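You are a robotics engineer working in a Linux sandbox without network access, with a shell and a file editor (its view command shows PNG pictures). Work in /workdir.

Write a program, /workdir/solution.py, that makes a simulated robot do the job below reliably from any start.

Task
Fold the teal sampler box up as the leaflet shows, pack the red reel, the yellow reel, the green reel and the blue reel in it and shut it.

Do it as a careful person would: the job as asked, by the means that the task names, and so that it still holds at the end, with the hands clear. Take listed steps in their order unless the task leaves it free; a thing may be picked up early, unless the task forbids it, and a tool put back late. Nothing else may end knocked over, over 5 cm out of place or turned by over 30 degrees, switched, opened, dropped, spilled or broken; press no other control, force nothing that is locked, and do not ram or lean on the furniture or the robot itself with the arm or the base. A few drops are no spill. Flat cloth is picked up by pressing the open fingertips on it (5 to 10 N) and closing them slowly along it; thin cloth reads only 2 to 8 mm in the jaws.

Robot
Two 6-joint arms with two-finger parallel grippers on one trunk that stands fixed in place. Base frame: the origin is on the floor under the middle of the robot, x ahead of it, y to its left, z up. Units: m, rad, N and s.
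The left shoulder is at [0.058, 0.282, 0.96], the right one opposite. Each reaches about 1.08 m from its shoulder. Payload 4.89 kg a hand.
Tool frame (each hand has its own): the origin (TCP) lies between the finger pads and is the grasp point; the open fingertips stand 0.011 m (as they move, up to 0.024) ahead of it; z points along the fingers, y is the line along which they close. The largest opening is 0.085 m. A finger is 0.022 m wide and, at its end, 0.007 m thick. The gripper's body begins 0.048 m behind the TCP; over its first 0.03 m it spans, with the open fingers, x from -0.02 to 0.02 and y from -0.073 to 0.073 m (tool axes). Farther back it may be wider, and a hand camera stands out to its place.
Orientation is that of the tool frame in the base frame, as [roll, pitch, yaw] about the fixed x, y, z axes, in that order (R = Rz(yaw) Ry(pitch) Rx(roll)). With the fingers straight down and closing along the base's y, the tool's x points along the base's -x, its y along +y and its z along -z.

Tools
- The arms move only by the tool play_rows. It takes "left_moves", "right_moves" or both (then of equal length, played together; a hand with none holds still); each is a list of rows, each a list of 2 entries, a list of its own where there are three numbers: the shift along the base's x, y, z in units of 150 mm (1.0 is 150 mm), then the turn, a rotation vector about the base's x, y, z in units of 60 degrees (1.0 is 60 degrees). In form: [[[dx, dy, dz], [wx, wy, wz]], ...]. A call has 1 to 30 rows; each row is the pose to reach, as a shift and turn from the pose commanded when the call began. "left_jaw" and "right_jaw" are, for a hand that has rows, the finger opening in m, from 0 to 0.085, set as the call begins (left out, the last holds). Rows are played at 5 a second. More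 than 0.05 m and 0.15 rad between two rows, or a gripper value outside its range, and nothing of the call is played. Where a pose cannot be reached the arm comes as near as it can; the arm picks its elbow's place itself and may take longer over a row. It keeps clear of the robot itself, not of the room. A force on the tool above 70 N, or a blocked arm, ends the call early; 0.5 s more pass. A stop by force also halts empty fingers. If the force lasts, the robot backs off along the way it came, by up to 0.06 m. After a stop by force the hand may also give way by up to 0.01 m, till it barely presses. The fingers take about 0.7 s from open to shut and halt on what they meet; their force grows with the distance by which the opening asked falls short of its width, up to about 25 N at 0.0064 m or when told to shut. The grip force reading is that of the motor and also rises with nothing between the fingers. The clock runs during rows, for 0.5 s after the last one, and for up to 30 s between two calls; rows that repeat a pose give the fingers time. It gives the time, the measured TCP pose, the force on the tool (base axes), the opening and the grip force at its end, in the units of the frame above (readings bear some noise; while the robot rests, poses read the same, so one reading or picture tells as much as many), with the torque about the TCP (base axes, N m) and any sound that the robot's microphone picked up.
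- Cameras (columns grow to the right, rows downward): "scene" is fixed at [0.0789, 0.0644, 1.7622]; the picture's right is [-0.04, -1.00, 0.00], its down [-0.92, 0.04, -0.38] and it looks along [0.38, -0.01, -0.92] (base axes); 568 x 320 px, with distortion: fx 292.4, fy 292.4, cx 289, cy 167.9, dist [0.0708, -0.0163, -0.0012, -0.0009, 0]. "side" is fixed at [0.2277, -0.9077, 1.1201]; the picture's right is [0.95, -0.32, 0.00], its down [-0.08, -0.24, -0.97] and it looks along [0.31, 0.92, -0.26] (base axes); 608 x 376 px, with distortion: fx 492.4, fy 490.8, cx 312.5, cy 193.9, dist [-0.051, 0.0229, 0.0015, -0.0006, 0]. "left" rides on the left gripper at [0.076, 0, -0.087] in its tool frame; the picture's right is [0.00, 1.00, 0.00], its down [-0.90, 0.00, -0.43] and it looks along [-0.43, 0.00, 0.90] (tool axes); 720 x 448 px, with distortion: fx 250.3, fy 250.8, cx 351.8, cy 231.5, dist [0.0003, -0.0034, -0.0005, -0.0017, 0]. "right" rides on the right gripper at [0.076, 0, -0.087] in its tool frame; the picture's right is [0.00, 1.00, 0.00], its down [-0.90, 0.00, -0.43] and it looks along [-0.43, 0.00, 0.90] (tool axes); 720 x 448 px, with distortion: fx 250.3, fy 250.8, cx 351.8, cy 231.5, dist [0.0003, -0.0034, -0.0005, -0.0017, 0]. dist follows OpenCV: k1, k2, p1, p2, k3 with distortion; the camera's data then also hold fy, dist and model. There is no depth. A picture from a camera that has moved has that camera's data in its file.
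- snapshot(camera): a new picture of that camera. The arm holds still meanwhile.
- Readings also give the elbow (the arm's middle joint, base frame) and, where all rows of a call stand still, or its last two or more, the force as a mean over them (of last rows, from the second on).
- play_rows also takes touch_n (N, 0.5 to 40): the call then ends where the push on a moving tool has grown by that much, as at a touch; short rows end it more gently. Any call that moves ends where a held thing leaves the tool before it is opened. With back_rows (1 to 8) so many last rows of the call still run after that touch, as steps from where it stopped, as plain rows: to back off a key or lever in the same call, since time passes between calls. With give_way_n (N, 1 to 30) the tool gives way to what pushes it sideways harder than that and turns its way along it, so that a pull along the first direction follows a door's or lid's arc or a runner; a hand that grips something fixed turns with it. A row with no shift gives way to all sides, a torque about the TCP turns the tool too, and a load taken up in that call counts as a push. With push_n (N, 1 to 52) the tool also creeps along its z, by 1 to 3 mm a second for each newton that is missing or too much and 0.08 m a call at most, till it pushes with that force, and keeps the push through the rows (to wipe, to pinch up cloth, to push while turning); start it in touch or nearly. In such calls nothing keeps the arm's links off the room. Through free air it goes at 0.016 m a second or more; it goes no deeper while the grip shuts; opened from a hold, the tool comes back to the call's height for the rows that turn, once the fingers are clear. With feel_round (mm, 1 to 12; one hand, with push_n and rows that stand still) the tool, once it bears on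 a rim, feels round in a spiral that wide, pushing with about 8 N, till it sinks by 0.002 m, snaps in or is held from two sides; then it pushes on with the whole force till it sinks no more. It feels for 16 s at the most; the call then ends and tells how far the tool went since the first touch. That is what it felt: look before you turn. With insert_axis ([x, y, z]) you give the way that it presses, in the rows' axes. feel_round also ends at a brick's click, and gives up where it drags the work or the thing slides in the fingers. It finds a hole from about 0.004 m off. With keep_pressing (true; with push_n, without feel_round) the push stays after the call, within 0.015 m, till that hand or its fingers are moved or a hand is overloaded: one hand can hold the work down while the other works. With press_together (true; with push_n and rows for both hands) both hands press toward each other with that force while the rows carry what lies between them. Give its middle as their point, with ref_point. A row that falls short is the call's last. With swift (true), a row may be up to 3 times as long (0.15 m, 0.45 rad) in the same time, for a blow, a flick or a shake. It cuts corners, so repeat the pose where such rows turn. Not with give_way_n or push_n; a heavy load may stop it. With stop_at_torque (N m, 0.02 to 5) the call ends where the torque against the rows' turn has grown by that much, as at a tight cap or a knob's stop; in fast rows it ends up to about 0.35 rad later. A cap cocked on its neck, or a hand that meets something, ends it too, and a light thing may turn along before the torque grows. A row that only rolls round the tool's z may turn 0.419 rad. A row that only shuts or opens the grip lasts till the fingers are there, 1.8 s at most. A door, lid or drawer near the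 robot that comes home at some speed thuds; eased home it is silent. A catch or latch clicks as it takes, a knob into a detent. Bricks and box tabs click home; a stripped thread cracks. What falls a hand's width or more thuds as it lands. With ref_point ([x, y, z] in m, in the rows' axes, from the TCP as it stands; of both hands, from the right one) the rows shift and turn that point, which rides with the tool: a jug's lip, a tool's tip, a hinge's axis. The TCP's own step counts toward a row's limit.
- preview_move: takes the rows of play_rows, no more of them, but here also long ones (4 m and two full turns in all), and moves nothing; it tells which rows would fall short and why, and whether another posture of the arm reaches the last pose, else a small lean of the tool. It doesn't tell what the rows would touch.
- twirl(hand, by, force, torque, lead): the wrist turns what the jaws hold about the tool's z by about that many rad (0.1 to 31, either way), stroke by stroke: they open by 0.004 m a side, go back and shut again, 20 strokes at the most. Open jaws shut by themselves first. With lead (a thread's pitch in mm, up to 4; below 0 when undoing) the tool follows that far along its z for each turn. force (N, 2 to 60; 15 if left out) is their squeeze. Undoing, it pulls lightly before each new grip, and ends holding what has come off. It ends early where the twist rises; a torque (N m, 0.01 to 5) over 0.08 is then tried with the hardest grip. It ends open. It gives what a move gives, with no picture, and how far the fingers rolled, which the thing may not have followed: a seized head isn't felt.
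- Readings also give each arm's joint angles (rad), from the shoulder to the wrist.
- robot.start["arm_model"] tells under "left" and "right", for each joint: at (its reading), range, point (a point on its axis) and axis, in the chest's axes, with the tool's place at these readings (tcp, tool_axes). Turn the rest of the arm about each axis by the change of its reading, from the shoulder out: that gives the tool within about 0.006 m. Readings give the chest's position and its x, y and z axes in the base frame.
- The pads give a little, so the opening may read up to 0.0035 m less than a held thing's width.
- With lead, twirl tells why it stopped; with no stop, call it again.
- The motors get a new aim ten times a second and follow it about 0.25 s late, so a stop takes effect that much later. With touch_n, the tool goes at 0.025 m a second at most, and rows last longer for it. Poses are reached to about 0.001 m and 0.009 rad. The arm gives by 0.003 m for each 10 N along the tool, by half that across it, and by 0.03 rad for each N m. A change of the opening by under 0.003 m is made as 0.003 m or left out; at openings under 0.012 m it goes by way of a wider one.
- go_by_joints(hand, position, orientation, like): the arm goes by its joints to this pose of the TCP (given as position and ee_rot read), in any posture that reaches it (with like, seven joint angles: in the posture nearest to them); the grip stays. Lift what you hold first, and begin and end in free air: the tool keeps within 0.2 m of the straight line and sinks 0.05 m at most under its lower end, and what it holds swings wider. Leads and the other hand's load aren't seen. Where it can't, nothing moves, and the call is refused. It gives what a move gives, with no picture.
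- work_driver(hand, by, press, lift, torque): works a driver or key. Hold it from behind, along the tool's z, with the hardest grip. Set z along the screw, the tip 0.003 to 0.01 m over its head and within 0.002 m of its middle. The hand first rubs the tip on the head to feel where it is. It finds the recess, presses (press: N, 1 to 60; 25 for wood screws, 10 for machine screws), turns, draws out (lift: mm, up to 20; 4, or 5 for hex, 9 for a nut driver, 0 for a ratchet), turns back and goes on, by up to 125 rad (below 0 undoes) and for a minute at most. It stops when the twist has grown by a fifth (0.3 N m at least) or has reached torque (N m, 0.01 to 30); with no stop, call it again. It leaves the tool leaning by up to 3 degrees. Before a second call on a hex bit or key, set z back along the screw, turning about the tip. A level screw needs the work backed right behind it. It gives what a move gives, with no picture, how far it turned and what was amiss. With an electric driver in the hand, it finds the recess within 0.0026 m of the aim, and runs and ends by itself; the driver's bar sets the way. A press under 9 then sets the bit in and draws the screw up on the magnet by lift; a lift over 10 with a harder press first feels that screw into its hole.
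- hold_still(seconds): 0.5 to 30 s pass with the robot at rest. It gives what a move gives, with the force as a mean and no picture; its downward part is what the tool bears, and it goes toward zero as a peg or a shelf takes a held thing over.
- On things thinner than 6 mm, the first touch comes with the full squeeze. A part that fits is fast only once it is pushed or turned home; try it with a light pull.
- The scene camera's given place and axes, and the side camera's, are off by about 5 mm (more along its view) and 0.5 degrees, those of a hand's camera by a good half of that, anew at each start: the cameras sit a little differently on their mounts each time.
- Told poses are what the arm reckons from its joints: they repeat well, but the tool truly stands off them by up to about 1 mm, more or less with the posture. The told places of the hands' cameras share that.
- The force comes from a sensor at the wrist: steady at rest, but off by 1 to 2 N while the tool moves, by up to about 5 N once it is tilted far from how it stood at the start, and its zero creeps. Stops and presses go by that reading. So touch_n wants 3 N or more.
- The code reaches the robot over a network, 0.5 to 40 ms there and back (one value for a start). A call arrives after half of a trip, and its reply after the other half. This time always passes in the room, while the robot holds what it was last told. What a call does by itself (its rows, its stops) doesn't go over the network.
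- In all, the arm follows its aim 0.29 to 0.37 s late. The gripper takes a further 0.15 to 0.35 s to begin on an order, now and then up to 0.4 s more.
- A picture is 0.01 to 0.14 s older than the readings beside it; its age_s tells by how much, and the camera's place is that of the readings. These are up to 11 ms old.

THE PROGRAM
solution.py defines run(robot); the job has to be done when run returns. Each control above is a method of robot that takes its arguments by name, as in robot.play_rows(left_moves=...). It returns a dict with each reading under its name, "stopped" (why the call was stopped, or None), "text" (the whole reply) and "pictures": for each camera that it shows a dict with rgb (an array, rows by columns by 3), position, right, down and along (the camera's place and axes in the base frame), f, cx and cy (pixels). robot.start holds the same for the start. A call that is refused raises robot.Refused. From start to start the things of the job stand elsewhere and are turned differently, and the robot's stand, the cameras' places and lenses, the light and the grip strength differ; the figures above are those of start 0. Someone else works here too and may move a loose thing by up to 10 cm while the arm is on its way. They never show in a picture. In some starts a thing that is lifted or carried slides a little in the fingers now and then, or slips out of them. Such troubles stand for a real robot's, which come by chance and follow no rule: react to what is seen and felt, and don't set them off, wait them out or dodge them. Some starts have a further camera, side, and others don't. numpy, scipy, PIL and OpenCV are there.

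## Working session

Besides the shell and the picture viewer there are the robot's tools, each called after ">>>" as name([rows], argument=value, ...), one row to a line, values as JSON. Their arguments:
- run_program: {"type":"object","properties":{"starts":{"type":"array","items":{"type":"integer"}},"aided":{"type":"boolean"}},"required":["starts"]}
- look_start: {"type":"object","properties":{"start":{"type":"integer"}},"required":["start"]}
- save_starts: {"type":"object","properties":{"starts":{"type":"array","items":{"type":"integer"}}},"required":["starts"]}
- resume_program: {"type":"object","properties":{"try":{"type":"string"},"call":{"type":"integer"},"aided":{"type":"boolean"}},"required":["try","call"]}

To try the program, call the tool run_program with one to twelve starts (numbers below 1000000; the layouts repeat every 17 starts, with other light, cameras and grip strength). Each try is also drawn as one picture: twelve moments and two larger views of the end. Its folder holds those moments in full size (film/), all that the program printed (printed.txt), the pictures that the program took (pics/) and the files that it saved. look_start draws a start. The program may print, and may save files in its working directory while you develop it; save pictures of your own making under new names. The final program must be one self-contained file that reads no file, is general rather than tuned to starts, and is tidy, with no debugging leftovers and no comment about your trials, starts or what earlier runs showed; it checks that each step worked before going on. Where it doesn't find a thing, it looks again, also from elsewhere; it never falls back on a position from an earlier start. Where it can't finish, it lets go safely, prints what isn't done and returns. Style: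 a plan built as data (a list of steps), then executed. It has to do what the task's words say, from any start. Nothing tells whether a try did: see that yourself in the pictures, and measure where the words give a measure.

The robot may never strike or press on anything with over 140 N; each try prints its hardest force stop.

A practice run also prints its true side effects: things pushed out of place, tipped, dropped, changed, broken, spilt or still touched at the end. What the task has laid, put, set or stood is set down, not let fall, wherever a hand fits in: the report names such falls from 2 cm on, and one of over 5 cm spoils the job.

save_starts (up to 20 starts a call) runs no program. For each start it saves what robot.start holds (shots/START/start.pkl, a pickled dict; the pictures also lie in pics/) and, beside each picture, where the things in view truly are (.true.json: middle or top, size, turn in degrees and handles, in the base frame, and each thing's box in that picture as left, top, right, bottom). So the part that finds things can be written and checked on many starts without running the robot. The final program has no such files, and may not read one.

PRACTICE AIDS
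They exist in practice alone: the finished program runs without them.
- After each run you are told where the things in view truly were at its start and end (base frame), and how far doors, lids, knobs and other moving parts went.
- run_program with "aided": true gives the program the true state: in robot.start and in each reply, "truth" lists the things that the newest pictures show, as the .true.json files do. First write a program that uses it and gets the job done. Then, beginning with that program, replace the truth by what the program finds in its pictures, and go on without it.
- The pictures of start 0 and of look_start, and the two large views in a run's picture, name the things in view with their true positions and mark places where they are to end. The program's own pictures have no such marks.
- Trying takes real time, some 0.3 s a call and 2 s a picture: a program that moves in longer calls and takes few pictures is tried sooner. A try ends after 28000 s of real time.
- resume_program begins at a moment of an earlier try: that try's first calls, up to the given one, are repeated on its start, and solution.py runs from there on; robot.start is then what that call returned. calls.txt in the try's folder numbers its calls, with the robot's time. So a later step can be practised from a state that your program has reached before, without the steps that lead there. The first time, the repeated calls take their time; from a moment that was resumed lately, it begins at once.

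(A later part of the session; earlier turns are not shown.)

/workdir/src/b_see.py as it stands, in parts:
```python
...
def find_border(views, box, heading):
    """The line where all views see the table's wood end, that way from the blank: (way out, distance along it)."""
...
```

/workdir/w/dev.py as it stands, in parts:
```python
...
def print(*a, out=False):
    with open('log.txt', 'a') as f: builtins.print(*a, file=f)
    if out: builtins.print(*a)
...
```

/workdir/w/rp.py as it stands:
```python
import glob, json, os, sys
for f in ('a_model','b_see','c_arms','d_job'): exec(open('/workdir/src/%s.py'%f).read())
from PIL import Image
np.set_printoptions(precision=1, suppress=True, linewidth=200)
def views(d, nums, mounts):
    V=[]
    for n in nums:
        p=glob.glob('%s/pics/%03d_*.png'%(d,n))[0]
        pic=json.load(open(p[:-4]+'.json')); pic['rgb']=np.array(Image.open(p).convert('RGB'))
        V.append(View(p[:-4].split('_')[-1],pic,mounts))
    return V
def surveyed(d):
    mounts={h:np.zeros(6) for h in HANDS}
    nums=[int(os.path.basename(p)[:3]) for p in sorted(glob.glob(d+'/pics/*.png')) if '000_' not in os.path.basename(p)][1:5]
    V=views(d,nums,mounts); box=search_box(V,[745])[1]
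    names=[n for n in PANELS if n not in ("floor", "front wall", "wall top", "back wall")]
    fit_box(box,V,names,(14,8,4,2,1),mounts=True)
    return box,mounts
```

>>> run_program(starts=[1012,1013,1014,1015,1016,1017,1018,1019,1020,1021,1022,1023])

```text
start 1012: the program ran to its end; ended at 425 s after 210 calls; force stops 0; side effects: none; picture: runs/054_start1012/film.png
truly, at the start (base frame, m): teal sampler box middle [0.548, -0.012, 0.746], turned -120.0 degrees; red reel middle [0.414, 0.178, 0.761], turned 62.0 degrees; teal sampler box inside top [0.55, -0.013, 0.748], turned -120.0 degrees; yellow reel middle [0.529, 0.198, 0.761], turned -78.0 degrees; green reel middle [0.594, 0.179, 0.761], turned -94.0 degrees; blue reel middle [0.73, 0.126, 0.761], turned 140.0 degrees; teal sampler box right back ear middle [0.577, -0.149, 0.746], turned to 0.0 degrees (shut 90.0, open 0.0); teal sampler box right side middle [0.496, -0.102, 0.746], turned to 0.0 degrees (shut 90.0, open 0.0); teal sampler box back wall middle [0.63, -0.059, 0.746], turned to -0.0 degrees (shut 90.0, open 0.0); teal sampler box right lid wing middle [0.662, -0.187, 0.746], turned to 0.0 degrees (shut 90.0, open 0.0); teal sampler box right front ear middle [0.412, -0.053, 0.746], turned to -0.0 degrees (shut 90.0, open 0.0); teal sampler box lid middle [0.707, -0.104, 0.746], turned to -0.0 degrees (shut 90.0, open 0.0); teal sampler box front wall middle [0.467, 0.035, 0.746], turned to -0.0 degrees (shut 90.0, open 0.0); teal sampler box wall top middle [0.444, 0.048, 0.746], turned to -0.0 degrees (shut 90.0, open 0.0); end board middle [0.48, 0.26, 0.765], turned 0.0 degrees; show tray middle [0.541, 0.41, 0.757], turned -90.0 degrees
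truly, at the end (base frame, m): teal sampler box middle [0.551, -0.014, 0.746], turned -118.0 degrees; red reel middle [0.514, -0.031, 0.764], turned 78.0 degrees; teal sampler box inside top [0.553, -0.014, 0.748], turned -118.0 degrees; yellow reel middle [0.564, -0.058, 0.764], turned -62.0 degrees; green reel middle [0.547, 0.026, 0.764], turned -54.0 degrees; blue reel middle [0.596, 0.0, 0.764], turned -180.0 degrees; teal sampler box left lid wing middle [0.591, 0.051, 0.775], turned to 94.5 degrees (shut 90.0, open 0.0); teal sampler box right back ear middle [0.585, -0.096, 0.769], turned to 89.3 degrees (shut 90.0, open 0.0); teal sampler box left side middle [0.59, 0.058, 0.769], turned to 89.1 degrees (shut 90.0, open 0.0); teal sampler box back wall middle [0.615, -0.048, 0.769], turned to 87.2 degrees (shut 90.0, open 0.0); teal sampler box right lid wing middle [0.519, -0.082, 0.775], turned to 94.2 degrees (shut 90.0, open 0.0); teal sampler box lid middle [0.557, -0.017, 0.792], turned to 92.6 degrees (shut 90.0, open 0.0); teal sampler box left front ear middle [0.516, 0.066, 0.769], turned to 89.6 degrees (shut 90.0, open 0.0); teal sampler box right side middle [0.512, -0.086, 0.769], turned to 89.1 degrees (shut 90.0, open 0.0); teal sampler box left back ear middle [0.638, 0.004, 0.769], turned to 89.4 degrees (shut 90.0, open 0.0); teal sampler box wall top middle [0.491, 0.019, 0.792], turned to 85.8 degrees (shut 90.0, open 0.0)
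truly, parts that move: teal sampler box right back ear turns from 90 (shut) to 0 (open) degrees: 0 at the start, -51.5 to 166.1 on the way, 89.3 at the end; teal sampler box right side turns from 90 (shut) to 0 (open) degrees: 0 at the start, 0 to 152.5 on the way, 89.1 at the end; teal sampler box back wall turns from 90 (shut) to 0 (open) degrees: -0 at the start, -0.6 to 90.5 on the way, 87.2 at the end; teal sampler box right lid wing turns from 90 (shut) to 0 (open) degrees: 0 at the start, -0.8 to 169.7 on the way, 94.2 at the end; teal sampler box right front ear turns from 90 (shut) to 0 (open) degrees: -0 at the start, -51.5 to 156.5 on the way, 89.6 at the end; teal sampler box lid turns from 90 (shut) to 0 (open) degrees: -0 at the start, -4.4 to 92.6 on the way, 92.6 at the end; teal sampler box front wall turns from 90 (shut) to 0 (open) degrees: -0 at the start, -0.2 to 90.6 on the way, 89.3 at the end; teal sampler box wall top turns from 90 (shut) to 0 (open) degrees: -0 at the start, -0 to 86.9 on the way, 85.8 at the end
The box is folded, packed and shut.

start 1013: the program ran to its end; ended at 467 s after 226 calls; force stops 0; side effects: none; picture: runs/054_start1013/film.png
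truly, at the start (base frame, m): teal sampler box middle [0.535, -0.027, 0.746], turned -97.0 degrees; red reel middle [0.4, 0.194, 0.761], turned 107.0 degrees; teal sampler box inside top [0.536, -0.027, 0.748], turned -97.0 degrees; yellow reel middle [0.484, 0.179, 0.761], turned -53.0 degrees; green reel middle [0.637, 0.146, 0.761], turned -119.0 degrees; blue reel middle [0.752, 0.207, 0.761], turned -59.0 degrees; show tray middle [0.541, 0.41, 0.757], turned -90.0 degrees; corner post middle [0.72, 0.435, 0.768], turned -90.0 degrees; corner post middle [0.72, 0.385, 0.768], turned -90.0 degrees; end board middle [0.48, 0.26, 0.765], turned 0.0 degrees; corner post middle [0.72, 0.485, 0.768], turned -90.0 degrees; corner post middle [0.72, 0.335, 0.768], turned -90.0 degrees; end board middle [0.665, 0.26, 0.765], turned 0.0 degrees; teal sampler box right back ear middle [0.614, -0.142, 0.746], turned to 0.0 degrees (shut 90.0, open 0.0); teal sampler box right lid wing middle [0.707, -0.144, 0.746], turned to 0.0 degrees (shut 90.0, open 0.0); teal sampler box back wall middle [0.628, -0.039, 0.746], turned to -0.0 degrees (shut 90.0, open 0.0)
truly, at the end (base frame, m): teal sampler box middle [0.545, -0.013, 0.746], turned -97.0 degrees; red reel middle [0.519, -0.043, 0.764], turned 145.0 degrees; teal sampler box inside top [0.547, -0.014, 0.748], turned -97.0 degrees; yellow reel middle [0.574, -0.05, 0.764], turned -16.0 degrees; green reel middle [0.528, 0.023, 0.764], turned -58.0 degrees; blue reel middle [0.583, 0.016, 0.764], turned 3.0 degrees; teal sampler box left lid wing middle [0.559, 0.061, 0.774], turned to 95.1 degrees (shut 90.0, open 0.0); teal sampler box left side middle [0.556, 0.068, 0.769], turned to 89.2 degrees (shut 90.0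, open 0.0); teal sampler box right back ear middle [0.606, -0.078, 0.769], turned to 89.3 degrees (shut 90.0, open 0.0); teal sampler box right lid wing middle [0.54, -0.089, 0.774], turned to 94.0 degrees (shut 90.0, open 0.0); teal sampler box right side middle [0.535, -0.095, 0.769], turned to 89.2 degrees (shut 90.0, open 0.0); teal sampler box left back ear middle [0.62, 0.034, 0.769], turned to 89.3 degrees (shut 90.0, open 0.0); teal sampler box lid middle [0.552, -0.014, 0.791], turned to 92.9 degrees (shut 90.0, open 0.0); teal sampler box back wall middle [0.617, -0.023, 0.769], turned to 87.2 degrees (shut 90.0, open 0.0); teal sampler box left front ear middle [0.484, 0.048, 0.769], turned to 89.6 degrees (shut 90.0, open 0.0); teal sampler box wall top middle [0.477, -0.005, 0.792], turned to 87.5 degrees (shut 90.0, open 0.0)
truly, parts that move: teal sampler box right back ear turns from 90 (shut) to 0 (open) degrees: 0 at the start, -42.8 to 168.8 on the way, 89.3 at the end; teal sampler box right lid wing turns from 90 (shut) to 0 (open) degrees: 0 at the start, 0 to 169.1 on the way, 94 at the end; teal sampler box back wall turns from 90 (shut) to 0 (open) degrees: -0 at the start, -0.6 to 90.5 on the way, 87.2 at the end; teal sampler box left back ear turns from 90 (shut) to 0 (open) degrees: 0 at the start, -51.6 to 167.9 on the way, 89.3 at the end; teal sampler box left side turns from 90 (shut) to 0 (open) degrees: 0 at the start, 0 to 152.5 on the way, 89.2 at the end; teal sampler box right side turns from 90 (shut) to 0 (open) degrees: 0 at the start, 0 to 150.2 on the way, 89.2 at the end; teal sampler box left lid wing turns from 90 (shut) to 0 (open) degrees: 0 at the start, 0 to 171.3 on the way, 95.1 at the end; teal sampler box lid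 turns from 90 (shut) to 0 (open) degrees: 0 at the start, 0 to 92.9 on the way, 92.9 at the end
The box is folded, packed and shut.

start 1014: the program ran to its end; ended at 438 s after 219 calls; force stops 0; side effects: none; picture: runs/054_start1014/film.png
truly, at the start (base frame, m): teal sampler box middle [0.457, -0.102, 0.746], turned -87.0 degrees; red reel middle [0.317, 0.085, 0.761], turned -84.0 degrees; teal sampler box inside top [0.459, -0.102, 0.748], turned -87.0 degrees; yellow reel middle [0.399, 0.051, 0.761], turned -68.0 degrees; green reel middle [0.523, 0.087, 0.761], turned -80.0 degrees; blue reel middle [0.605, 0.101, 0.761], turned 54.0 degrees; corner post middle [0.62, 0.335, 0.768], turned -90.0 degrees; corner post middle [0.62, 0.385, 0.768], turned -90.0 degrees; corner post middle [0.62, 0.285, 0.768], turned -90.0 degrees; side rail middle [0.67, 0.31, 0.753], turned -90.0 degrees; corner post middle [0.62, 0.235, 0.768], turned -90.0 degrees; side rail middle [0.718, 0.31, 0.753], turned -90.0 degrees; show tray leaflet middle [0.854, 0.425, 0.884], turned -90.0 degrees; teal sampler box right back ear middle [0.556, -0.202, 0.746], turned to 0.0 degrees (shut 90.0, open 0.0); teal sampler box right lid wing middle [0.647, -0.187, 0.746], turned to 0.0 degrees (shut 90.0, open 0.0); teal sampler box right side middle [0.462, -0.206, 0.746], turned to 0.0 degrees (shut 90.0, open 0.0)
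truly, at the end (base frame, m): teal sampler box middle [0.441, -0.104, 0.746], turned -85.0 degrees; red reel middle [0.421, -0.139, 0.764], turned -34.0 degrees; teal sampler box inside top [0.443, -0.104, 0.748], turned -85.0 degrees; yellow reel middle [0.478, -0.134, 0.764], turned -18.0 degrees; green reel middle [0.416, -0.073, 0.764], turned -30.0 degrees; blue reel middle [0.471, -0.068, 0.764], turned 104.0 degrees; teal sampler box right lid wing middle [0.452, -0.179, 0.775], turned to 94.1 degrees (shut 90.0, open 0.0); teal sampler box left lid wing middle [0.439, -0.028, 0.775], turned to 93.9 degrees (shut 90.0, open 0.0); teal sampler box left back ear middle [0.504, -0.042, 0.769], turned to 89.3 degrees (shut 90.0, open 0.0); teal sampler box right side middle [0.449, -0.186, 0.769], turned to 89.1 degrees (shut 90.0, open 0.0); teal sampler box left side middle [0.434, -0.023, 0.769], turned to 89.1 degrees (shut 90.0, open 0.0); teal sampler box right back ear middle [0.515, -0.154, 0.769], turned to 89.3 degrees (shut 90.0, open 0.0); teal sampler box lid middle [0.448, -0.104, 0.792], turned to 92.7 degrees (shut 90.0, open 0.0); teal sampler box back wall middle [0.514, -0.098, 0.769], turned to 87.2 degrees (shut 90.0, open 0.0); teal sampler box right front ear middle [0.378, -0.163, 0.769], turned to 89.6 degrees (shut 90.0, open 0.0); teal sampler box wall top middle [0.373, -0.11, 0.792], turned to 87.6 degrees (shut 90.0, open 0.0)
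truly, parts that move: teal sampler box right back ear turns from 90 (shut) to 0 (open) degrees: 0 at the start, -53.7 to 165.7 on the way, 89.3 at the end; teal sampler box right lid wing turns from 90 (shut) to 0 (open) degrees: 0 at the start, 0 to 170 on the way, 94.1 at the end; teal sampler box right side turns from 90 (shut) to 0 (open) degrees: 0 at the start, 0 to 153.1 on the way, 89.1 at the end; teal sampler box left back ear turns from 90 (shut) to 0 (open) degrees: 0 at the start, -53.2 to 168.1 on the way, 89.3 at the end; teal sampler box left side turns from 90 (shut) to 0 (open) degrees: 0 at the start, 0 to 153 on the way, 89.1 at the end; teal sampler box left lid wing turns from 90 (shut) to 0 (open) degrees: 0 at the start, 0 to 169 on the way, 93.9 at the end; teal sampler box back wall turns from 90 (shut) to 0 (open) degrees: -0 at the start, -0.6 to 90.6 on the way, 87.2 at the end; teal sampler box lid turns from 90 (shut) to 0 (open) degrees: 0 at the start, -4.9 to 92.7 on the way, 92.7 at the end
The box is folded, packed and shut.

start 1015: the program ran to its end; ended at 169 s after 86 calls; force stops 0; side effects: none; picture: runs/054_start1015/film.png
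truly, at the start (base frame, m): teal sampler box middle [0.344, -0.108, 0.746], turned -102.0 degrees; red reel middle [0.245, 0.096, 0.761], turned 162.0 degrees; teal sampler box inside top [0.346, -0.108, 0.748], turned -102.0 degrees; yellow reel middle [0.359, 0.107, 0.761], turned 148.0 degrees; green reel middle [0.464, 0.103, 0.761], turned -115.0 degrees; blue reel middle [0.595, 0.073, 0.761], turned -103.0 degrees; show tray leaflet middle [0.804, 0.425, 0.884], turned -90.0 degrees; teal sampler box lid flap middle [0.606, -0.164, 0.746], turned to 0.0 degrees (shut 90.0, open 0.0); teal sampler box right lid wing middle [0.506, -0.239, 0.746], turned to 0.0 degrees (shut 90.0, open 0.0); side rail middle [0.668, 0.31, 0.753], turned -90.0 degrees; teal sampler box lid middle [0.523, -0.146, 0.746], turned to -0.0 degrees (shut 90.0, open 0.0); corner post middle [0.57, 0.385, 0.768], turned -90.0 degrees; side rail middle [0.62, 0.31, 0.753], turned -90.0 degrees; corner post middle [0.57, 0.335, 0.768], turned -90.0 degrees; corner post middle [0.57, 0.285, 0.768], turned -90.0 degrees; light switch rocker middle [0.886, -0.2, 1.143], turned to 7.0 degrees (shut -7.0, open 7.0)
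truly, at the end (base frame, m): teal sampler box middle [0.355, -0.11, 0.746], turned -103.0 degrees; red reel middle [0.245, 0.096, 0.761], turned 162.0 degrees; teal sampler box inside top [0.357, -0.111, 0.748], turned -103.0 degrees; yellow reel middle [0.359, 0.107, 0.761], turned 148.0 degrees; green reel middle [0.464, 0.103, 0.761], turned -115.0 degrees; blue reel middle [0.595, 0.073, 0.761], turned -103.0 degrees; teal sampler box left side middle [0.373, -0.03, 0.769], turned to 88.6 degrees (shut 90.0, open 0.0); teal sampler box left back ear middle [0.435, -0.07, 0.77], turned to 87.4 degrees (shut 90.0, open 0.0); teal sampler box inner wall middle [0.213, -0.079, 0.747], turned to -0.0 degrees (shut 90.0, open 0.0); teal sampler box wall top middle [0.238, -0.084, 0.747], turned to 0.5 degrees (shut 90.0, open 0.0); teal sampler box left front ear middle [0.297, -0.042, 0.77], turned to 81.9 degrees (shut 90.0, open 0.0); teal sampler box front wall middle [0.263, -0.09, 0.746], turned to -0.0 degrees (shut 90.0, open 0.0); teal sampler box back wall middle [0.447, -0.131, 0.747], turned to 0.1 degrees (shut 90.0, open 0.0); teal sampler box right front ear middle [0.273, -0.146, 0.769], turned to 80.5 degrees (shut 90.0, open 0.0); teal sampler box right back ear middle [0.412, -0.18, 0.769], turned to 85.7 degrees (shut 90.0, open 0.0); teal sampler box right side middle [0.338, -0.19, 0.769], turned to 90.9 degrees (shut 90.0, open 0.0)
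truly, parts that move: teal sampler box lid flap turns from 90 (shut) to 0 (open) degrees: 0 at the start, 0 to 0 on the way, 0 at the end; teal sampler box right lid wing turns from 90 (shut) to 0 (open) degrees: 0 at the start, 0 to 0 on the way, 0 at the end; teal sampler box lid turns from 90 (shut) to 0 (open) degrees: -0 at the start, -0 to -0 on the way, -0 at the end; light switch rocker turns from -7 (shut) to 7 (open) degrees: 7 at the start, 7 to 7 on the way, 7 at the end; teal sampler box right back ear turns from 90 (shut) to 0 (open) degrees: 0 at the start, -59.1 to 165.3 on the way, 85.7 at the end; teal sampler box left back ear turns from 90 (shut) to 0 (open) degrees: 0 at the start, -46.6 to 168.9 on the way, 87.4 at the end; teal sampler box left side turns from 90 (shut) to 0 (open) degrees: 0 at the start, 0 to 151.2 on the way, 88.6 at the end; teal sampler box back wall turns from 90 (shut) to 0 (open) degrees: -0 at the start, -0 to 0.2 on the way, 0.1 at the end
fold the front wall up and lock it: something is under the fingers
fold the front wall up and lock it: something is under the fingers
fold the front wall up and lock it: something is under the fingers
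Not done: fold the front wall up and lock it; make room for the lid; crease the right wing; crease the left wing; crease the flap; fold the back wall up; pack the red reel; pack the yellow reel; pack the green reel; pack the blue reel; check the reels; shut the lid.

start 1016: the program ran to its end; ended at 429 s after 214 calls; force stops 0; side effects: none; picture: runs/054_start1016/film.png
truly, at the start (base frame, m): teal sampler box middle [0.446, -0.078, 0.746], turned -107.0 degrees; red reel middle [0.291, 0.062, 0.761], turned 123.0 degrees; teal sampler box inside top [0.448, -0.079, 0.748], turned -107.0 degrees; yellow reel middle [0.416, 0.085, 0.761], turned 101.0 degrees; green reel middle [0.504, 0.095, 0.761], turned -108.0 degrees; blue reel middle [0.6, 0.058, 0.761], turned -113.0 degrees; end board middle [0.565, 0.16, 0.765], turned 0.0 degrees; teal sampler box right back ear middle [0.505, -0.205, 0.746], turned to 0.0 degrees (shut 90.0, open 0.0); teal sampler box back wall middle [0.536, -0.106, 0.746], turned to -0.0 degrees (shut 90.0, open 0.0); teal sampler box right lid wing middle [0.597, -0.222, 0.746], turned to 0.0 degrees (shut 90.0, open 0.0); teal sampler box lid middle [0.621, -0.132, 0.746], turned to -0.0 degrees (shut 90.0, open 0.0); corner post middle [0.62, 0.235, 0.768], turned -90.0 degrees; teal sampler box right side middle [0.416, -0.178, 0.746], turned to 0.0 degrees (shut 90.0, open 0.0); corner post middle [0.62, 0.285, 0.768], turned -90.0 degrees; end board middle [0.38, 0.16, 0.765], turned 0.0 degrees; teal sampler box lid flap middle [0.702, -0.156, 0.746], turned to 0.0 degrees (shut 90.0, open 0.0)
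truly, at the end (base frame, m): teal sampler box middle [0.448, -0.085, 0.746], turned -106.0 degrees; red reel middle [0.414, -0.11, 0.764], turned 152.0 degrees; teal sampler box inside top [0.45, -0.085, 0.748], turned -106.0 degrees; yellow reel middle [0.469, -0.125, 0.764], turned 130.0 degrees; green reel middle [0.432, -0.047, 0.764], turned -103.0 degrees; blue reel middle [0.488, -0.062, 0.764], turned -107.0 degrees; teal sampler box left lid wing middle [0.472, -0.013, 0.775], turned to 93.5 degrees (shut 90.0, open 0.0); teal sampler box right back ear middle [0.499, -0.158, 0.769], turned to 89.3 degrees (shut 90.0, open 0.0); teal sampler box left side middle [0.47, -0.006, 0.769], turned to 89.1 degrees (shut 90.0, open 0.0); teal sampler box right lid wing middle [0.432, -0.159, 0.775], turned to 94.4 degrees (shut 90.0, open 0.0); teal sampler box right side middle [0.426, -0.164, 0.769], turned to 89.1 degrees (shut 90.0, open 0.0); teal sampler box lid middle [0.455, -0.087, 0.792], turned to 92.4 degrees (shut 90.0, open 0.0); teal sampler box left back ear middle [0.529, -0.049, 0.769], turned to 89.3 degrees (shut 90.0, open 0.0); teal sampler box back wall middle [0.518, -0.104, 0.769], turned to 87.2 degrees (shut 90.0, open 0.0); teal sampler box left front ear middle [0.396, -0.015, 0.769], turned to 89.6 degrees (shut 90.0, open 0.0); teal sampler box wall top middle [0.382, -0.067, 0.792], turned to 86.7 degrees (shut 90.0, open 0.0)
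truly, parts that move: teal sampler box right back ear turns from 90 (shut) to 0 (open) degrees: 0 at the start, -60.1 to 165.4 on the way, 89.3 at the end; teal sampler box back wall turns from 90 (shut) to 0 (open) degrees: -0 at the start, -0.6 to 90.6 on the way, 87.2 at the end; teal sampler box right lid wing turns from 90 (shut) to 0 (open) degrees: 0 at the start, 0 to 170.2 on the way, 94.4 at the end; teal sampler box lid turns from 90 (shut) to 0 (open) degrees: -0 at the start, -0.3 to 92.4 on the way, 92.4 at the end; teal sampler box right side turns from 90 (shut) to 0 (open) degrees: 0 at the start, 0 to 155 on the way, 89.1 at the end; teal sampler box lid flap turns from 90 (shut) to 0 (open) degrees: 0 at the start, 0 to 124 on the way, 87 at the end; teal sampler box left back ear turns from 90 (shut) to 0 (open) degrees: 0 at the start, -47.3 to 167.6 on the way, 89.3 at the end; teal sampler box left side turns from 90 (shut) to 0 (open) degrees: -0 at the start, -0 to 151.4 on the way, 89.1 at the end
The box is folded, packed and shut.

start 1017: the program ran to its end; ended at 455 s after 224 calls; force stops 0; side effects: none; picture: runs/054_start1017/film.png
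truly, at the start (base frame, m): teal sampler box middle [0.426, -0.18, 0.746], turned -106.0 degrees; red reel middle [0.295, 0.013, 0.761], turned -83.0 degrees; teal sampler box inside top [0.427, -0.181, 0.748], turned -106.0 degrees; yellow reel middle [0.382, 0.003, 0.761], turned 134.0 degrees; green reel middle [0.614, -0.004, 0.761], turned -55.0 degrees; blue reel middle [0.461, 0.001, 0.761], turned -80.0 degrees; teal sampler box right lid wing middle [0.579, -0.321, 0.746], turned to 0.0 degrees (shut 90.0, open 0.0); light switch rocker middle [0.886, -0.3, 1.143], turned to 7.0 degrees (shut -7.0, open 7.0); teal sampler box lid flap middle [0.683, -0.253, 0.746], turned to 0.0 degrees (shut 90.0, open 0.0); teal sampler box lid middle [0.602, -0.23, 0.746], turned to 0.0 degrees (shut 90.0, open 0.0); corner post middle [0.57, 0.185, 0.768], turned -90.0 degrees; corner post middle [0.57, 0.235, 0.768], turned -90.0 degrees; teal sampler box right back ear middle [0.488, -0.306, 0.746], turned to 0.0 degrees (shut 90.0, open 0.0); corner post middle [0.57, 0.135, 0.768], turned -90.0 degrees; corner post middle [0.57, 0.285, 0.768], turned -90.0 degrees; side rail middle [0.62, 0.21, 0.753], turned -90.0 degrees
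truly, at the end (base frame, m): teal sampler box middle [0.404, -0.181, 0.746], turned -104.0 degrees; red reel middle [0.374, -0.208, 0.764], turned -53.0 degrees; teal sampler box inside top [0.406, -0.182, 0.748], turned -104.0 degrees; yellow reel middle [0.428, -0.222, 0.764], turned 164.0 degrees; green reel middle [0.391, -0.144, 0.764], turned -48.0 degrees; blue reel middle [0.445, -0.158, 0.764], turned -74.0 degrees; teal sampler box left lid wing middle [0.427, -0.109, 0.774], turned to 95.1 degrees (shut 90.0, open 0.0); teal sampler box left side middle [0.425, -0.102, 0.769], turned to 89.6 degrees (shut 90.0, open 0.0); teal sampler box right back ear middle [0.457, -0.253, 0.769], turned to 89.4 degrees (shut 90.0, open 0.0); teal sampler box right lid wing middle [0.39, -0.256, 0.774], turned to 93.9 degrees (shut 90.0, open 0.0); teal sampler box right side middle [0.384, -0.26, 0.769], turned to 89.6 degrees (shut 90.0, open 0.0); teal sampler box left back ear middle [0.485, -0.144, 0.769], turned to 89.4 degrees (shut 90.0, open 0.0); teal sampler box lid middle [0.411, -0.183, 0.791], turned to 92.9 degrees (shut 90.0, open 0.0); teal sampler box back wall middle [0.475, -0.199, 0.769], turned to 87.2 degrees (shut 90.0, open 0.0); teal sampler box left front ear middle [0.351, -0.113, 0.769], turned to 89.6 degrees (shut 90.0, open 0.0); teal sampler box wall top middle [0.338, -0.164, 0.791], turned to 91.9 degrees (shut 90.0, open 0.0)
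truly, parts that move: teal sampler box right lid wing turns from 90 (shut) to 0 (open) degrees: 0 at the start, 0 to 169.6 on the way, 93.9 at the end; light switch rocker turns from -7 (shut) to 7 (open) degrees: 7 at the start, 7 to 7 on the way, 7 at the end; teal sampler box lid flap turns from 90 (shut) to 0 (open) degrees: 0 at the start, 0 to 123 on the way, 86.6 at the end; teal sampler box lid turns from 90 (shut) to 0 (open) degrees: 0 at the start, -4 to 92.9 on the way, 92.9 at the end; teal sampler box right back ear turns from 90 (shut) to 0 (open) degrees: 0 at the start, -58 to 165.7 on the way, 89.4 at the end; teal sampler box left side turns from 90 (shut) to 0 (open) degrees: 0 at the start, 0 to 151.9 on the way, 89.6 at the end; teal sampler box left back ear turns from 90 (shut) to 0 (open) degrees: 0 at the start, -49.4 to 168.1 on the way, 89.4 at the end; teal sampler box right side turns from 90 (shut) to 0 (open) degrees: 0 at the start, 0 to 154.4 on the way, 89.6 at the end
The box is folded, packed and shut.

start 1018: the program ran to its end; ended at 445 s after 213 calls; force stops 0; side effects: none; picture: runs/054_start1018/film.png
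truly, at the start (base frame, m): teal sampler box middle [0.543, -0.143, 0.746], turned -120.0 degrees; red reel middle [0.357, 0.037, 0.761], turned -32.0 degrees; teal sampler box inside top [0.544, -0.144, 0.748], turned -120.0 degrees; yellow reel middle [0.434, 0.049, 0.761], turned -90.0 degrees; green reel middle [0.549, 0.054, 0.761], turned 4.0 degrees; blue reel middle [0.696, -0.028, 0.761], turned -66.0 degrees; show tray middle [0.491, 0.26, 0.757], turned -90.0 degrees; end board middle [0.615, 0.11, 0.765], turned 0.0 degrees; end board middle [0.43, 0.11, 0.765], turned 0.0 degrees; corner post middle [0.67, 0.185, 0.768], turned -90.0 degrees; corner post middle [0.67, 0.235, 0.768], turned -90.0 degrees; teal sampler box right back ear middle [0.572, -0.28, 0.746], turned to 0.0 degrees (shut 90.0, open 0.0); corner post middle [0.67, 0.285, 0.768], turned -90.0 degrees; teal sampler box right side middle [0.491, -0.234, 0.746], turned to 0.0 degrees (shut 90.0, open 0.0); teal sampler box back wall middle [0.625, -0.19, 0.746], turned to -0.0 degrees (shut 90.0, open 0.0); corner post middle [0.67, 0.335, 0.768], turned -90.0 degrees
truly, at the end (base frame, m): teal sampler box middle [0.535, -0.145, 0.746], turned -119.0 degrees; red reel middle [0.497, -0.163, 0.764], turned -16.0 degrees; teal sampler box inside top [0.536, -0.146, 0.748], turned -119.0 degrees; yellow reel middle [0.547, -0.191, 0.764], turned -74.0 degrees; green reel middle [0.528, -0.105, 0.764], turned 20.0 degrees; blue reel middle [0.579, -0.132, 0.764], turned -50.0 degrees; teal sampler box left lid wing middle [0.575, -0.081, 0.774], turned to 94.9 degrees (shut 90.0, open 0.0); teal sampler box right back ear middle [0.568, -0.228, 0.769], turned to 89.3 degrees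 (shut 90.0, open 0.0); teal sampler box left side middle [0.574, -0.074, 0.769], turned to 89.3 degrees (shut 90.0, open 0.0); teal sampler box back wall middle [0.599, -0.18, 0.769], turned to 87.3 degrees (shut 90.0, open 0.0); teal sampler box right lid wing middle [0.503, -0.214, 0.774], turned to 94.1 degrees (shut 90.0, open 0.0); teal sampler box lid middle [0.541, -0.149, 0.791], turned to 93.4 degrees (shut 90.0, open 0.0); teal sampler box left front ear middle [0.5, -0.066, 0.769], turned to 89.6 degrees (shut 90.0, open 0.0); teal sampler box right side middle [0.496, -0.217, 0.769], turned to 89.3 degrees (shut 90.0, open 0.0); teal sampler box left back ear middle [0.622, -0.129, 0.769], turned to 89.3 degrees (shut 90.0, open 0.0); teal sampler box wall top middle [0.475, -0.112, 0.792], turned to 89.7 degrees (shut 90.0, open 0.0)
truly, parts that move: teal sampler box right back ear turns from 90 (shut) to 0 (open) degrees: 0 at the start, -54.7 to 168.5 on the way, 89.3 at the end; teal sampler box right side turns from 90 (shut) to 0 (open) degrees: 0 at the start, 0 to 153.4 on the way, 89.3 at the end; teal sampler box back wall turns from 90 (shut) to 0 (open) degrees: -0 at the start, -0.6 to 90.6 on the way, 87.3 at the end; teal sampler box left side turns from 90 (shut) to 0 (open) degrees: 0 at the start, 0 to 151.9 on the way, 89.3 at the end; teal sampler box right lid wing turns from 90 (shut) to 0 (open) degrees: 0 at the start, 0 to 171.4 on the way, 94.1 at the end; teal sampler box left back ear turns from 90 (shut) to 0 (open) degrees: 0 at the start, -49.2 to 168.1 on the way, 89.3 at the end; teal sampler box lid turns from 90 (shut) to 0 (open) degrees: -0 at the start, -3 to 93.4 on the way, 93.4 at the end; teal sampler box left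 front ear turns from 90 (shut) to 0 (open) degrees: -0 at the start, -49.3 to 157.6 on the way, 89.6 at the end
The box is folded, packed and shut.

start 1019: the program ran to its end; ended at 458 s after 227 calls; force stops 0; side effects: none; picture: runs/054_start1019/film.png
truly, at the start (base frame, m): teal sampler box middle [0.47, -0.077, 0.746], turned -83.0 degrees; red reel middle [0.376, 0.097, 0.761], turned 93.0 degrees; teal sampler box inside top [0.472, -0.077, 0.748], turned -83.0 degrees; yellow reel middle [0.305, 0.037, 0.761], turned 20.0 degrees; green reel middle [0.516, 0.104, 0.761], turned -107.0 degrees; blue reel middle [0.603, 0.106, 0.761], turned 3.0 degrees; corner post middle [0.62, 0.385, 0.768], turned -90.0 degrees; corner post middle [0.62, 0.335, 0.768], turned -90.0 degrees; corner post middle [0.62, 0.285, 0.768], turned -90.0 degrees; side rail middle [0.67, 0.31, 0.753], turned -90.0 degrees; teal sampler box right lid wing middle [0.666, -0.147, 0.746], turned to 0.0 degrees (shut 90.0, open 0.0); corner post middle [0.62, 0.235, 0.768], turned -90.0 degrees; side rail middle [0.718, 0.31, 0.753], turned -90.0 degrees; light switch rocker middle [0.936, -0.2, 1.143], turned to 7.0 degrees (shut -7.0, open 7.0); show tray leaflet middle [0.854, 0.425, 0.884], turned -90.0 degrees; teal sampler box right back ear middle [0.576, -0.169, 0.746], turned to 0.0 degrees (shut 90.0, open 0.0)
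truly, at the end (base frame, m): teal sampler box middle [0.427, -0.094, 0.746], turned -81.0 degrees; red reel middle [0.408, -0.13, 0.764], turned 146.0 degrees; teal sampler box inside top [0.429, -0.094, 0.748], turned -81.0 degrees; yellow reel middle [0.465, -0.121, 0.764], turned 73.0 degrees; green reel middle [0.4, -0.064, 0.764], turned -78.0 degrees; blue reel middle [0.455, -0.055, 0.764], turned 32.0 degrees; teal sampler box right lid wing middle [0.443, -0.168, 0.775], turned to 93.8 degrees (shut 90.0, open 0.0); teal sampler box right side middle [0.439, -0.175, 0.769], turned to 89.1 degrees (shut 90.0, open 0.0); teal sampler box left back ear middle [0.486, -0.028, 0.769], turned to 89.3 degrees (shut 90.0, open 0.0); teal sampler box left lid wing middle [0.42, -0.018, 0.775], turned to 93.3 degrees (shut 90.0, open 0.0); teal sampler box right back ear middle [0.503, -0.139, 0.769], turned to 89.3 degrees (shut 90.0, open 0.0); teal sampler box left side middle [0.415, -0.013, 0.769], turned to 89.1 degrees (shut 90.0, open 0.0); teal sampler box lid middle [0.434, -0.093, 0.792], turned to 92.6 degrees (shut 90.0, open 0.0); teal sampler box back wall middle [0.499, -0.083, 0.769], turned to 87.2 degrees (shut 90.0, open 0.0); teal sampler box right front ear middle [0.367, -0.157, 0.769], turned to 89.6 degrees (shut 90.0, open 0.0); teal sampler box wall top middle [0.359, -0.104, 0.792], turned to 87.7 degrees (shut 90.0, open 0.0)
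truly, parts that move: teal sampler box right lid wing turns from 90 (shut) to 0 (open) degrees: 0 at the start, 0 to 168.6 on the way, 93.8 at the end; light switch rocker turns from -7 (shut) to 7 (open) degrees: 7 at the start, 7 to 7 on the way, 7 at the end; teal sampler box right back ear turns from 90 (shut) to 0 (open) degrees: 0 at the start, -55.1 to 167.1 on the way, 89.3 at the end; teal sampler box left back ear turns from 90 (shut) to 0 (open) degrees: 0 at the start, -47.8 to 168.3 on the way, 89.3 at the end; teal sampler box right side turns from 90 (shut) to 0 (open) degrees: 0 at the start, 0 to 153.5 on the way, 89.1 at the end; teal sampler box left lid wing turns from 90 (shut) to 0 (open) degrees: 0 at the start, 0 to 167.9 on the way, 93.3 at the end; teal sampler box left side turns from 90 (shut) to 0 (open) degrees: 0 at the start, 0 to 151.5 on the way, 89.1 at the end; teal sampler box back wall turns from 90 (shut) to 0 (open) degrees: -0 at the start, -0.6 to 90.5 on the way, 87.2 at the end
The box is folded, packed and shut.

start 1020: the program ran to its end; ended at 450 s after 223 calls; force stops 0; side effects: none; picture: runs/054_start1020/film.png
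truly, at the start (base frame, m): teal sampler box middle [0.426, -0.114, 0.746], turned -88.0 degrees; red reel middle [0.243, -0.002, 0.761], turned 136.0 degrees; teal sampler box inside top [0.428, -0.114, 0.748], turned -88.0 degrees; yellow reel middle [0.314, 0.057, 0.761], turned -95.0 degrees; green reel middle [0.459, 0.056, 0.761], turned -83.0 degrees; blue reel middle [0.562, 0.034, 0.761], turned -47.0 degrees; show tray leaflet middle [0.803, 0.375, 0.884], turned -90.0 degrees; light switch rocker middle [0.886, -0.25, 1.143], turned to 7.0 degrees (shut -7.0, open 7.0); side rail middle [0.668, 0.26, 0.753], turned -90.0 degrees; side rail middle [0.62, 0.26, 0.753], turned -90.0 degrees; corner post middle [0.57, 0.285, 0.768], turned -90.0 degrees; corner post middle [0.57, 0.335, 0.768], turned -90.0 degrees; corner post middle [0.57, 0.235, 0.768], turned -90.0 degrees; teal sampler box right lid wing middle [0.615, -0.203, 0.746], turned to 0.0 degrees (shut 90.0, open 0.0); corner post middle [0.57, 0.185, 0.768], turned -90.0 degrees; sampler box leaflet middle [0.808, -0.083, 0.884], turned -90.0 degrees
truly, at the end (base frame, m): teal sampler box middle [0.39, -0.144, 0.746], turned -86.0 degrees; red reel middle [0.369, -0.179, 0.764], turned -175.0 degrees; teal sampler box inside top [0.392, -0.144, 0.748], turned -86.0 degrees; yellow reel middle [0.425, -0.174, 0.764], turned -46.0 degrees; green reel middle [0.365, -0.112, 0.764], turned -62.0 degrees; blue reel middle [0.42, -0.108, 0.764], turned 22.0 degrees; teal sampler box right lid wing middle [0.4, -0.219, 0.775], turned to 94.2 degrees (shut 90.0, open 0.0); teal sampler box left lid wing middle [0.389, -0.068, 0.775], turned to 93.8 degrees (shut 90.0, open 0.0); teal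 sampler box right side middle [0.396, -0.225, 0.769], turned to 89.5 degrees (shut 90.0, open 0.0); teal sampler box left back ear middle [0.455, -0.083, 0.769], turned to 89.3 degrees (shut 90.0, open 0.0); teal sampler box right back ear middle [0.463, -0.195, 0.769], turned to 89.3 degrees (shut 90.0, open 0.0); teal sampler box left side middle [0.385, -0.062, 0.769], turned to 89.5 degrees (shut 90.0, open 0.0); teal sampler box lid middle [0.398, -0.143, 0.792], turned to 92.1 degrees (shut 90.0, open 0.0); teal sampler box back wall middle [0.463, -0.139, 0.769], turned to 87.1 degrees (shut 90.0, open 0.0); teal sampler box right front ear middle [0.326, -0.202, 0.769], turned to 89.6 degrees (shut 90.0, open 0.0); teal sampler box wall top middle [0.322, -0.149, 0.791], turned to 91.0 degrees (shut 90.0, open 0.0)
truly, parts that move: light switch rocker turns from -7 (shut) to 7 (open) degrees: 7 at the start, 7 to 7 on the way, 7 at the end; teal sampler box right lid wing turns from 90 (shut) to 0 (open) degrees: 0 at the start, 0 to 170.4 on the way, 94.2 at the end; teal sampler box left back ear turns from 90 (shut) to 0 (open) degrees: 0 at the start, -49.8 to 166.4 on the way, 89.3 at the end; teal sampler box right back ear turns from 90 (shut) to 0 (open) degrees: 0 at the start, -52.1 to 166.8 on the way, 89.3 at the end; teal sampler box right side turns from 90 (shut) to 0 (open) degrees: 0 at the start, 0 to 152.7 on the way, 89.5 at the end; teal sampler box left side turns from 90 (shut) to 0 (open) degrees: 0 at the start, 0 to 152 on the way, 89.5 at the end; teal sampler box back wall turns from 90 (shut) to 0 (open) degrees: -0 at the start, -1 to 90.6 on the way, 87.1 at the end; teal sampler box left lid wing turns from 90 (shut) to 0 (open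) degrees: 0 at the start, 0 to 168.6 on the way, 93.8 at the end
The box is folded, packed and shut.

start 1021: the program ran to its end; ended at 441 s after 223 calls; force stops 0; side effects: none; picture: runs/054_start1021/film.png
truly, at the start (base frame, m): teal sampler box middle [0.546, -0.007, 0.746], turned -96.0 degrees; red reel middle [0.444, 0.173, 0.761], turned -43.0 degrees; teal sampler box inside top [0.548, -0.007, 0.748], turned -96.0 degrees; yellow reel middle [0.782, 0.162, 0.761], turned 96.0 degrees; green reel middle [0.605, 0.197, 0.761], turned -83.0 degrees; blue reel middle [0.691, 0.139, 0.761], turned -107.0 degrees; teal sampler box right back ear middle [0.629, -0.12, 0.746], turned to 0.0 degrees (shut 90.0, open 0.0); teal sampler box right side middle [0.535, -0.111, 0.746], turned to 0.0 degrees (shut 90.0, open 0.0); corner post middle [0.72, 0.385, 0.768], turned -90.0 degrees; corner post middle [0.72, 0.335, 0.768], turned -90.0 degrees; corner post middle [0.72, 0.435, 0.768], turned -90.0 degrees; show tray middle [0.541, 0.41, 0.757], turned -90.0 degrees; end board middle [0.665, 0.26, 0.765], turned 0.0 degrees; teal sampler box right lid wing middle [0.721, -0.12, 0.746], turned to 0.0 degrees (shut 90.0, open 0.0); corner post middle [0.72, 0.485, 0.768], turned -90.0 degrees; side rail middle [0.77, 0.41, 0.753], turned -90.0 degrees
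truly, at the end (base frame, m): teal sampler box middle [0.539, -0.01, 0.746], turned -95.0 degrees; red reel middle [0.51, -0.04, 0.764], turned -3.0 degrees; teal sampler box inside top [0.54, -0.01, 0.748], turned -95.0 degrees; yellow reel middle [0.566, -0.045, 0.764], turned 136.0 degrees; green reel middle [0.515, 0.025, 0.764], turned -43.0 degrees; blue reel middle [0.573, 0.02, 0.764], turned -68.0 degrees; teal sampler box left lid wing middle [0.549, 0.066, 0.775], turned to 94.5 degrees (shut 90.0, open 0.0); teal sampler box right lid wing middle [0.537, -0.086, 0.775], turned to 93.8 degrees (shut 90.0, open 0.0); teal sampler box right back ear middle [0.602, -0.071, 0.769], turned to 89.3 degrees (shut 90.0, open 0.0); teal sampler box left side middle [0.545, 0.072, 0.769], turned to 89.1 degrees (shut 90.0, open 0.0); teal sampler box right side middle [0.532, -0.091, 0.769], turned to 89.1 degrees (shut 90.0, open 0.0); teal sampler box left back ear middle [0.612, 0.041, 0.769], turned to 89.3 degrees (shut 90.0, open 0.0); teal sampler box lid middle [0.546, -0.01, 0.791], turned to 92.8 degrees (shut 90.0, open 0.0); teal sampler box back wall middle [0.611, -0.016, 0.769], turned to 87.2 degrees (shut 90.0, open 0.0); teal sampler box left front ear middle [0.475, 0.049, 0.769], turned to 89.6 degrees (shut 90.0, open 0.0); teal sampler box wall top middle [0.47, -0.004, 0.792], turned to 87.9 degrees (shut 90.0, open 0.0)
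truly, parts that move: teal sampler box right back ear turns from 90 (shut) to 0 (open) degrees: 0 at the start, -47.3 to 167.8 on the way, 89.3 at the end; teal sampler box right side turns from 90 (shut) to 0 (open) degrees: 0 at the start, 0 to 151.4 on the way, 89.1 at the end; teal sampler box right lid wing turns from 90 (shut) to 0 (open) degrees: 0 at the start, 0 to 168.8 on the way, 93.8 at the end; teal sampler box left back ear turns from 90 (shut) to 0 (open) degrees: 0 at the start, -54.7 to 167.4 on the way, 89.3 at the end; teal sampler box left side turns from 90 (shut) to 0 (open) degrees: 0 at the start, 0 to 153.4 on the way, 89.1 at the end; teal sampler box back wall turns from 90 (shut) to 0 (open) degrees: -0 at the start, -0.8 to 90.6 on the way, 87.2 at the end; teal sampler box left lid wing turns from 90 (shut) to 0 (open) degrees: 0 at the start, 0 to 170.5 on the way, 94.5 at the end; teal sampler box lid turns from 90 (shut) to 0 (open) degrees: 0 at the start, -2.6 to 92.8 on the way, 92.8 at the end
The box is folded, packed and shut.

start 1022: the program ran to its end; ended at 449 s after 219 calls; force stops 0; side effects: none; picture: runs/054_start1022/film.png
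truly, at the start (base frame, m): teal sampler box middle [0.567, -0.058, 0.746], turned -103.0 degrees; red reel middle [0.443, 0.15, 0.761], turned 85.0 degrees; teal sampler box inside top [0.569, -0.059, 0.748], turned -103.0 degrees; yellow reel middle [0.531, 0.153, 0.761], turned -93.0 degrees; green reel middle [0.602, 0.155, 0.761], turned -94.0 degrees; blue reel middle [0.683, 0.106, 0.761], turned -100.0 degrees; corner post middle [0.72, 0.385, 0.768], turned -90.0 degrees; corner post middle [0.72, 0.335, 0.768], turned -90.0 degrees; corner post middle [0.72, 0.435, 0.768], turned -90.0 degrees; corner post middle [0.72, 0.285, 0.768], turned -90.0 degrees; teal sampler box right back ear middle [0.635, -0.181, 0.746], turned to 0.0 degrees (shut 90.0, open 0.0); side rail middle [0.77, 0.36, 0.753], turned -90.0 degrees; teal sampler box right lid wing middle [0.727, -0.192, 0.746], turned to 0.0 degrees (shut 90.0, open 0.0); teal sampler box right side middle [0.544, -0.16, 0.746], turned to 0.0 degrees (shut 90.0, open 0.0); teal sampler box back wall middle [0.659, -0.08, 0.746], turned to -0.0 degrees (shut 90.0, open 0.0); side rail middle [0.818, 0.36, 0.753], turned -90.0 degrees
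truly, at the end (base frame, m): teal sampler box middle [0.545, -0.059, 0.746], turned -102.0 degrees; red reel middle [0.516, -0.087, 0.764], turned 118.0 degrees; teal sampler box inside top [0.547, -0.06, 0.748], turned -102.0 degrees; yellow reel middle [0.572, -0.099, 0.764], turned -60.0 degrees; green reel middle [0.531, -0.022, 0.764], turned -86.0 degrees; blue reel middle [0.586, -0.035, 0.764], turned -91.0 degrees; teal sampler box left lid wing middle [0.566, 0.014, 0.775], turned to 94.1 degrees (shut 90.0, open 0.0); teal sampler box right back ear middle [0.6, -0.129, 0.769], turned to 89.3 degrees (shut 90.0, open 0.0); teal sampler box left side middle [0.563, 0.021, 0.769], turned to 89.1 degrees (shut 90.0, open 0.0); teal sampler box right lid wing middle [0.533, -0.134, 0.775], turned to 94.0 degrees (shut 90.0, open 0.0); teal sampler box right side middle [0.528, -0.139, 0.769], turned to 89.2 degrees (shut 90.0, open 0.0); teal sampler box left back ear middle [0.624, -0.019, 0.769], turned to 89.3 degrees (shut 90.0, open 0.0); teal sampler box lid middle [0.552, -0.061, 0.792], turned to 92.5 degrees (shut 90.0, open 0.0); teal sampler box back wall middle [0.616, -0.075, 0.769], turned to 87.2 degrees (shut 90.0, open 0.0); teal sampler box left front ear middle [0.49, 0.008, 0.769], turned to 89.6 degrees (shut 90.0, open 0.0); teal sampler box wall top middle [0.478, -0.044, 0.792], turned to 88.5 degrees (shut 90.0, open 0.0)
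truly, parts that move: teal sampler box right back ear turns from 90 (shut) to 0 (open) degrees: 0 at the start, -53.4 to 169.7 on the way, 89.3 at the end; teal sampler box right lid wing turns from 90 (shut) to 0 (open) degrees: 0 at the start, 0 to 169.3 on the way, 94 at the end; teal sampler box right side turns from 90 (shut) to 0 (open) degrees: 0 at the start, 0 to 153 on the way, 89.2 at the end; teal sampler box back wall turns from 90 (shut) to 0 (open) degrees: -0 at the start, -0.7 to 90.6 on the way, 87.2 at the end; teal sampler box left back ear turns from 90 (shut) to 0 (open) degrees: 0 at the start, -47.3 to 169 on the way, 89.3 at the end; teal sampler box left side turns from 90 (shut) to 0 (open) degrees: 0 at the start, 0 to 151.4 on the way, 89.1 at the end; teal sampler box left lid wing turns from 90 (shut) to 0 (open) degrees: 0 at the start, 0 to 169.7 on the way, 94.1 at the end; teal sampler box lid turns from 90 (shut) to 0 (open) degrees: 0 at the start, -2.7 to 92.5 on the way, 92.5 at the end
The box is folded, packed and shut.

start 1023: the program ran to its end; ended at 436 s after 223 calls; force stops 0; side effects: none; picture: runs/054_start1023/film.png
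truly, at the start (base frame, m): teal sampler box middle [0.421, 0.0, 0.746], turned -90.0 degrees; red reel middle [0.26, 0.142, 0.761], turned -161.0 degrees; teal sampler box inside top [0.423, 0.0, 0.748], turned -90.0 degrees; yellow reel middle [0.359, 0.176, 0.761], turned -84.0 degrees; green reel middle [0.469, 0.205, 0.761], turned -97.0 degrees; blue reel middle [0.551, 0.201, 0.761], turned -110.0 degrees; corner post middle [0.57, 0.335, 0.768], turned -90.0 degrees; corner post middle [0.57, 0.385, 0.768], turned -90.0 degrees; end board middle [0.515, 0.26, 0.765], turned 0.0 degrees; corner post middle [0.57, 0.435, 0.768], turned -90.0 degrees; light switch rocker middle [0.886, -0.1, 1.143], turned to 7.0 degrees (shut -7.0, open 7.0); teal sampler box right back ear middle [0.514, -0.105, 0.746], turned to 0.0 degrees (shut 90.0, open 0.0); teal sampler box right lid wing middle [0.606, -0.096, 0.746], turned to 0.0 degrees (shut 90.0, open 0.0); corner post middle [0.57, 0.485, 0.768], turned -90.0 degrees; side rail middle [0.62, 0.41, 0.753], turned -90.0 degrees; teal sampler box back wall middle [0.515, -0.001, 0.746], turned to -0.0 degrees (shut 90.0, open 0.0)
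truly, at the end (base frame, m): teal sampler box middle [0.374, -0.002, 0.746], turned -90.0 degrees; red reel middle [0.347, -0.036, 0.764], turned -116.0 degrees; teal sampler box inside top [0.375, -0.002, 0.748], turned -90.0 degrees; yellow reel middle [0.405, -0.035, 0.764], turned -39.0 degrees; green reel middle [0.348, 0.03, 0.764], turned -52.0 degrees; blue reel middle [0.405, 0.03, 0.764], turned -66.0 degrees; teal sampler box left lid wing middle [0.378, 0.074, 0.774], turned to 94.3 degrees (shut 90.0, open 0.0); teal sampler box right lid wing middle [0.378, -0.078, 0.774], turned to 94.2 degrees (shut 90.0, open 0.0); teal sampler box left side middle [0.374, 0.08, 0.769], turned to 89.4 degrees (shut 90.0, open 0.0); teal sampler box right side middle [0.374, -0.084, 0.769], turned to 89.4 degrees (shut 90.0, open 0.0); teal sampler box left back ear middle [0.442, 0.054, 0.769], turned to 89.3 degrees (shut 90.0, open 0.0); teal sampler box right back ear middle [0.442, -0.058, 0.769], turned to 89.3 degrees (shut 90.0, open 0.0); teal sampler box lid middle [0.381, -0.002, 0.791], turned to 92.9 degrees (shut 90.0, open 0.0); teal sampler box back wall middle [0.446, -0.002, 0.769], turned to 87.2 degrees (shut 90.0, open 0.0); teal sampler box left front ear middle [0.305, 0.051, 0.769], turned to 89.6 degrees (shut 90.0, open 0.0); teal sampler box right front ear middle [0.305, -0.055, 0.769], turned to 89.6 degrees (shut 90.0, open 0.0)
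truly, parts that move: light switch rocker turns from -7 (shut) to 7 (open) degrees: 7 at the start, 7 to 7 on the way, 7 at the end; teal sampler box right back ear turns from 90 (shut) to 0 (open) degrees: 0 at the start, -56.4 to 165.7 on the way, 89.3 at the end; teal sampler box right lid wing turns from 90 (shut) to 0 (open) degrees: 0 at the start, 0 to 171.4 on the way, 94.2 at the end; teal sampler box back wall turns from 90 (shut) to 0 (open) degrees: -0 at the start, -0.8 to 90.6 on the way, 87.2 at the end; teal sampler box left back ear turns from 90 (shut) to 0 (open) degrees: 0 at the start, -52.3 to 166.1 on the way, 89.3 at the end; teal sampler box left side turns from 90 (shut) to 0 (open) degrees: 0 at the start, 0 to 152.7 on the way, 89.4 at the end; teal sampler box right side turns from 90 (shut) to 0 (open) degrees: 0 at the start, 0 to 153.9 on the way, 89.4 at the end; teal sampler box left lid wing turns from 90 (shut) to 0 (open) degrees: 0 at the start, 0 to 170.1 on the way, 94.3 at the end
The box is folded, packed and shut.
```

```bash
cd /workdir; python3 w/show.py 054_start1015 2 760 003_left 004_right 007_left 008_right; cat > w/t14.py <<'E'
exec(open('/workdir/w/rp.py').read())
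for d in sys.argv[1:]:
    box,mounts=surveyed(d)
    nums=[int(os.path.basename(p)[:3]) for p in sorted(glob.glob(d+'/pics/*.png')) if '000_' not in os.path.basename(p)][1:5]
    V=views(d,nums,mounts)
    print(d, int(d.split('start')[1])%17, box.pose, [(np.round(np.degrees(np.arctan2(w[1],w[0])),1).item(), round(x)) for w,x in (find_border(V,box,h) for h in (-90,180,0))],flush=True)
E
python3 w/t14.py runs/054_start1015 runs/051_start2001
```

```text
runs/054_start1015 4
runs/054_start1015 12 [ 345.1 -106.7  347.8] [(-90.0, 249), (180.0, -171), (0.8, 723)]
runs/051_start2001 12 [ 345.1 -108.1  348.1] [(-90.0, 250), (-179.3, -283), (0.0, 723)]
```

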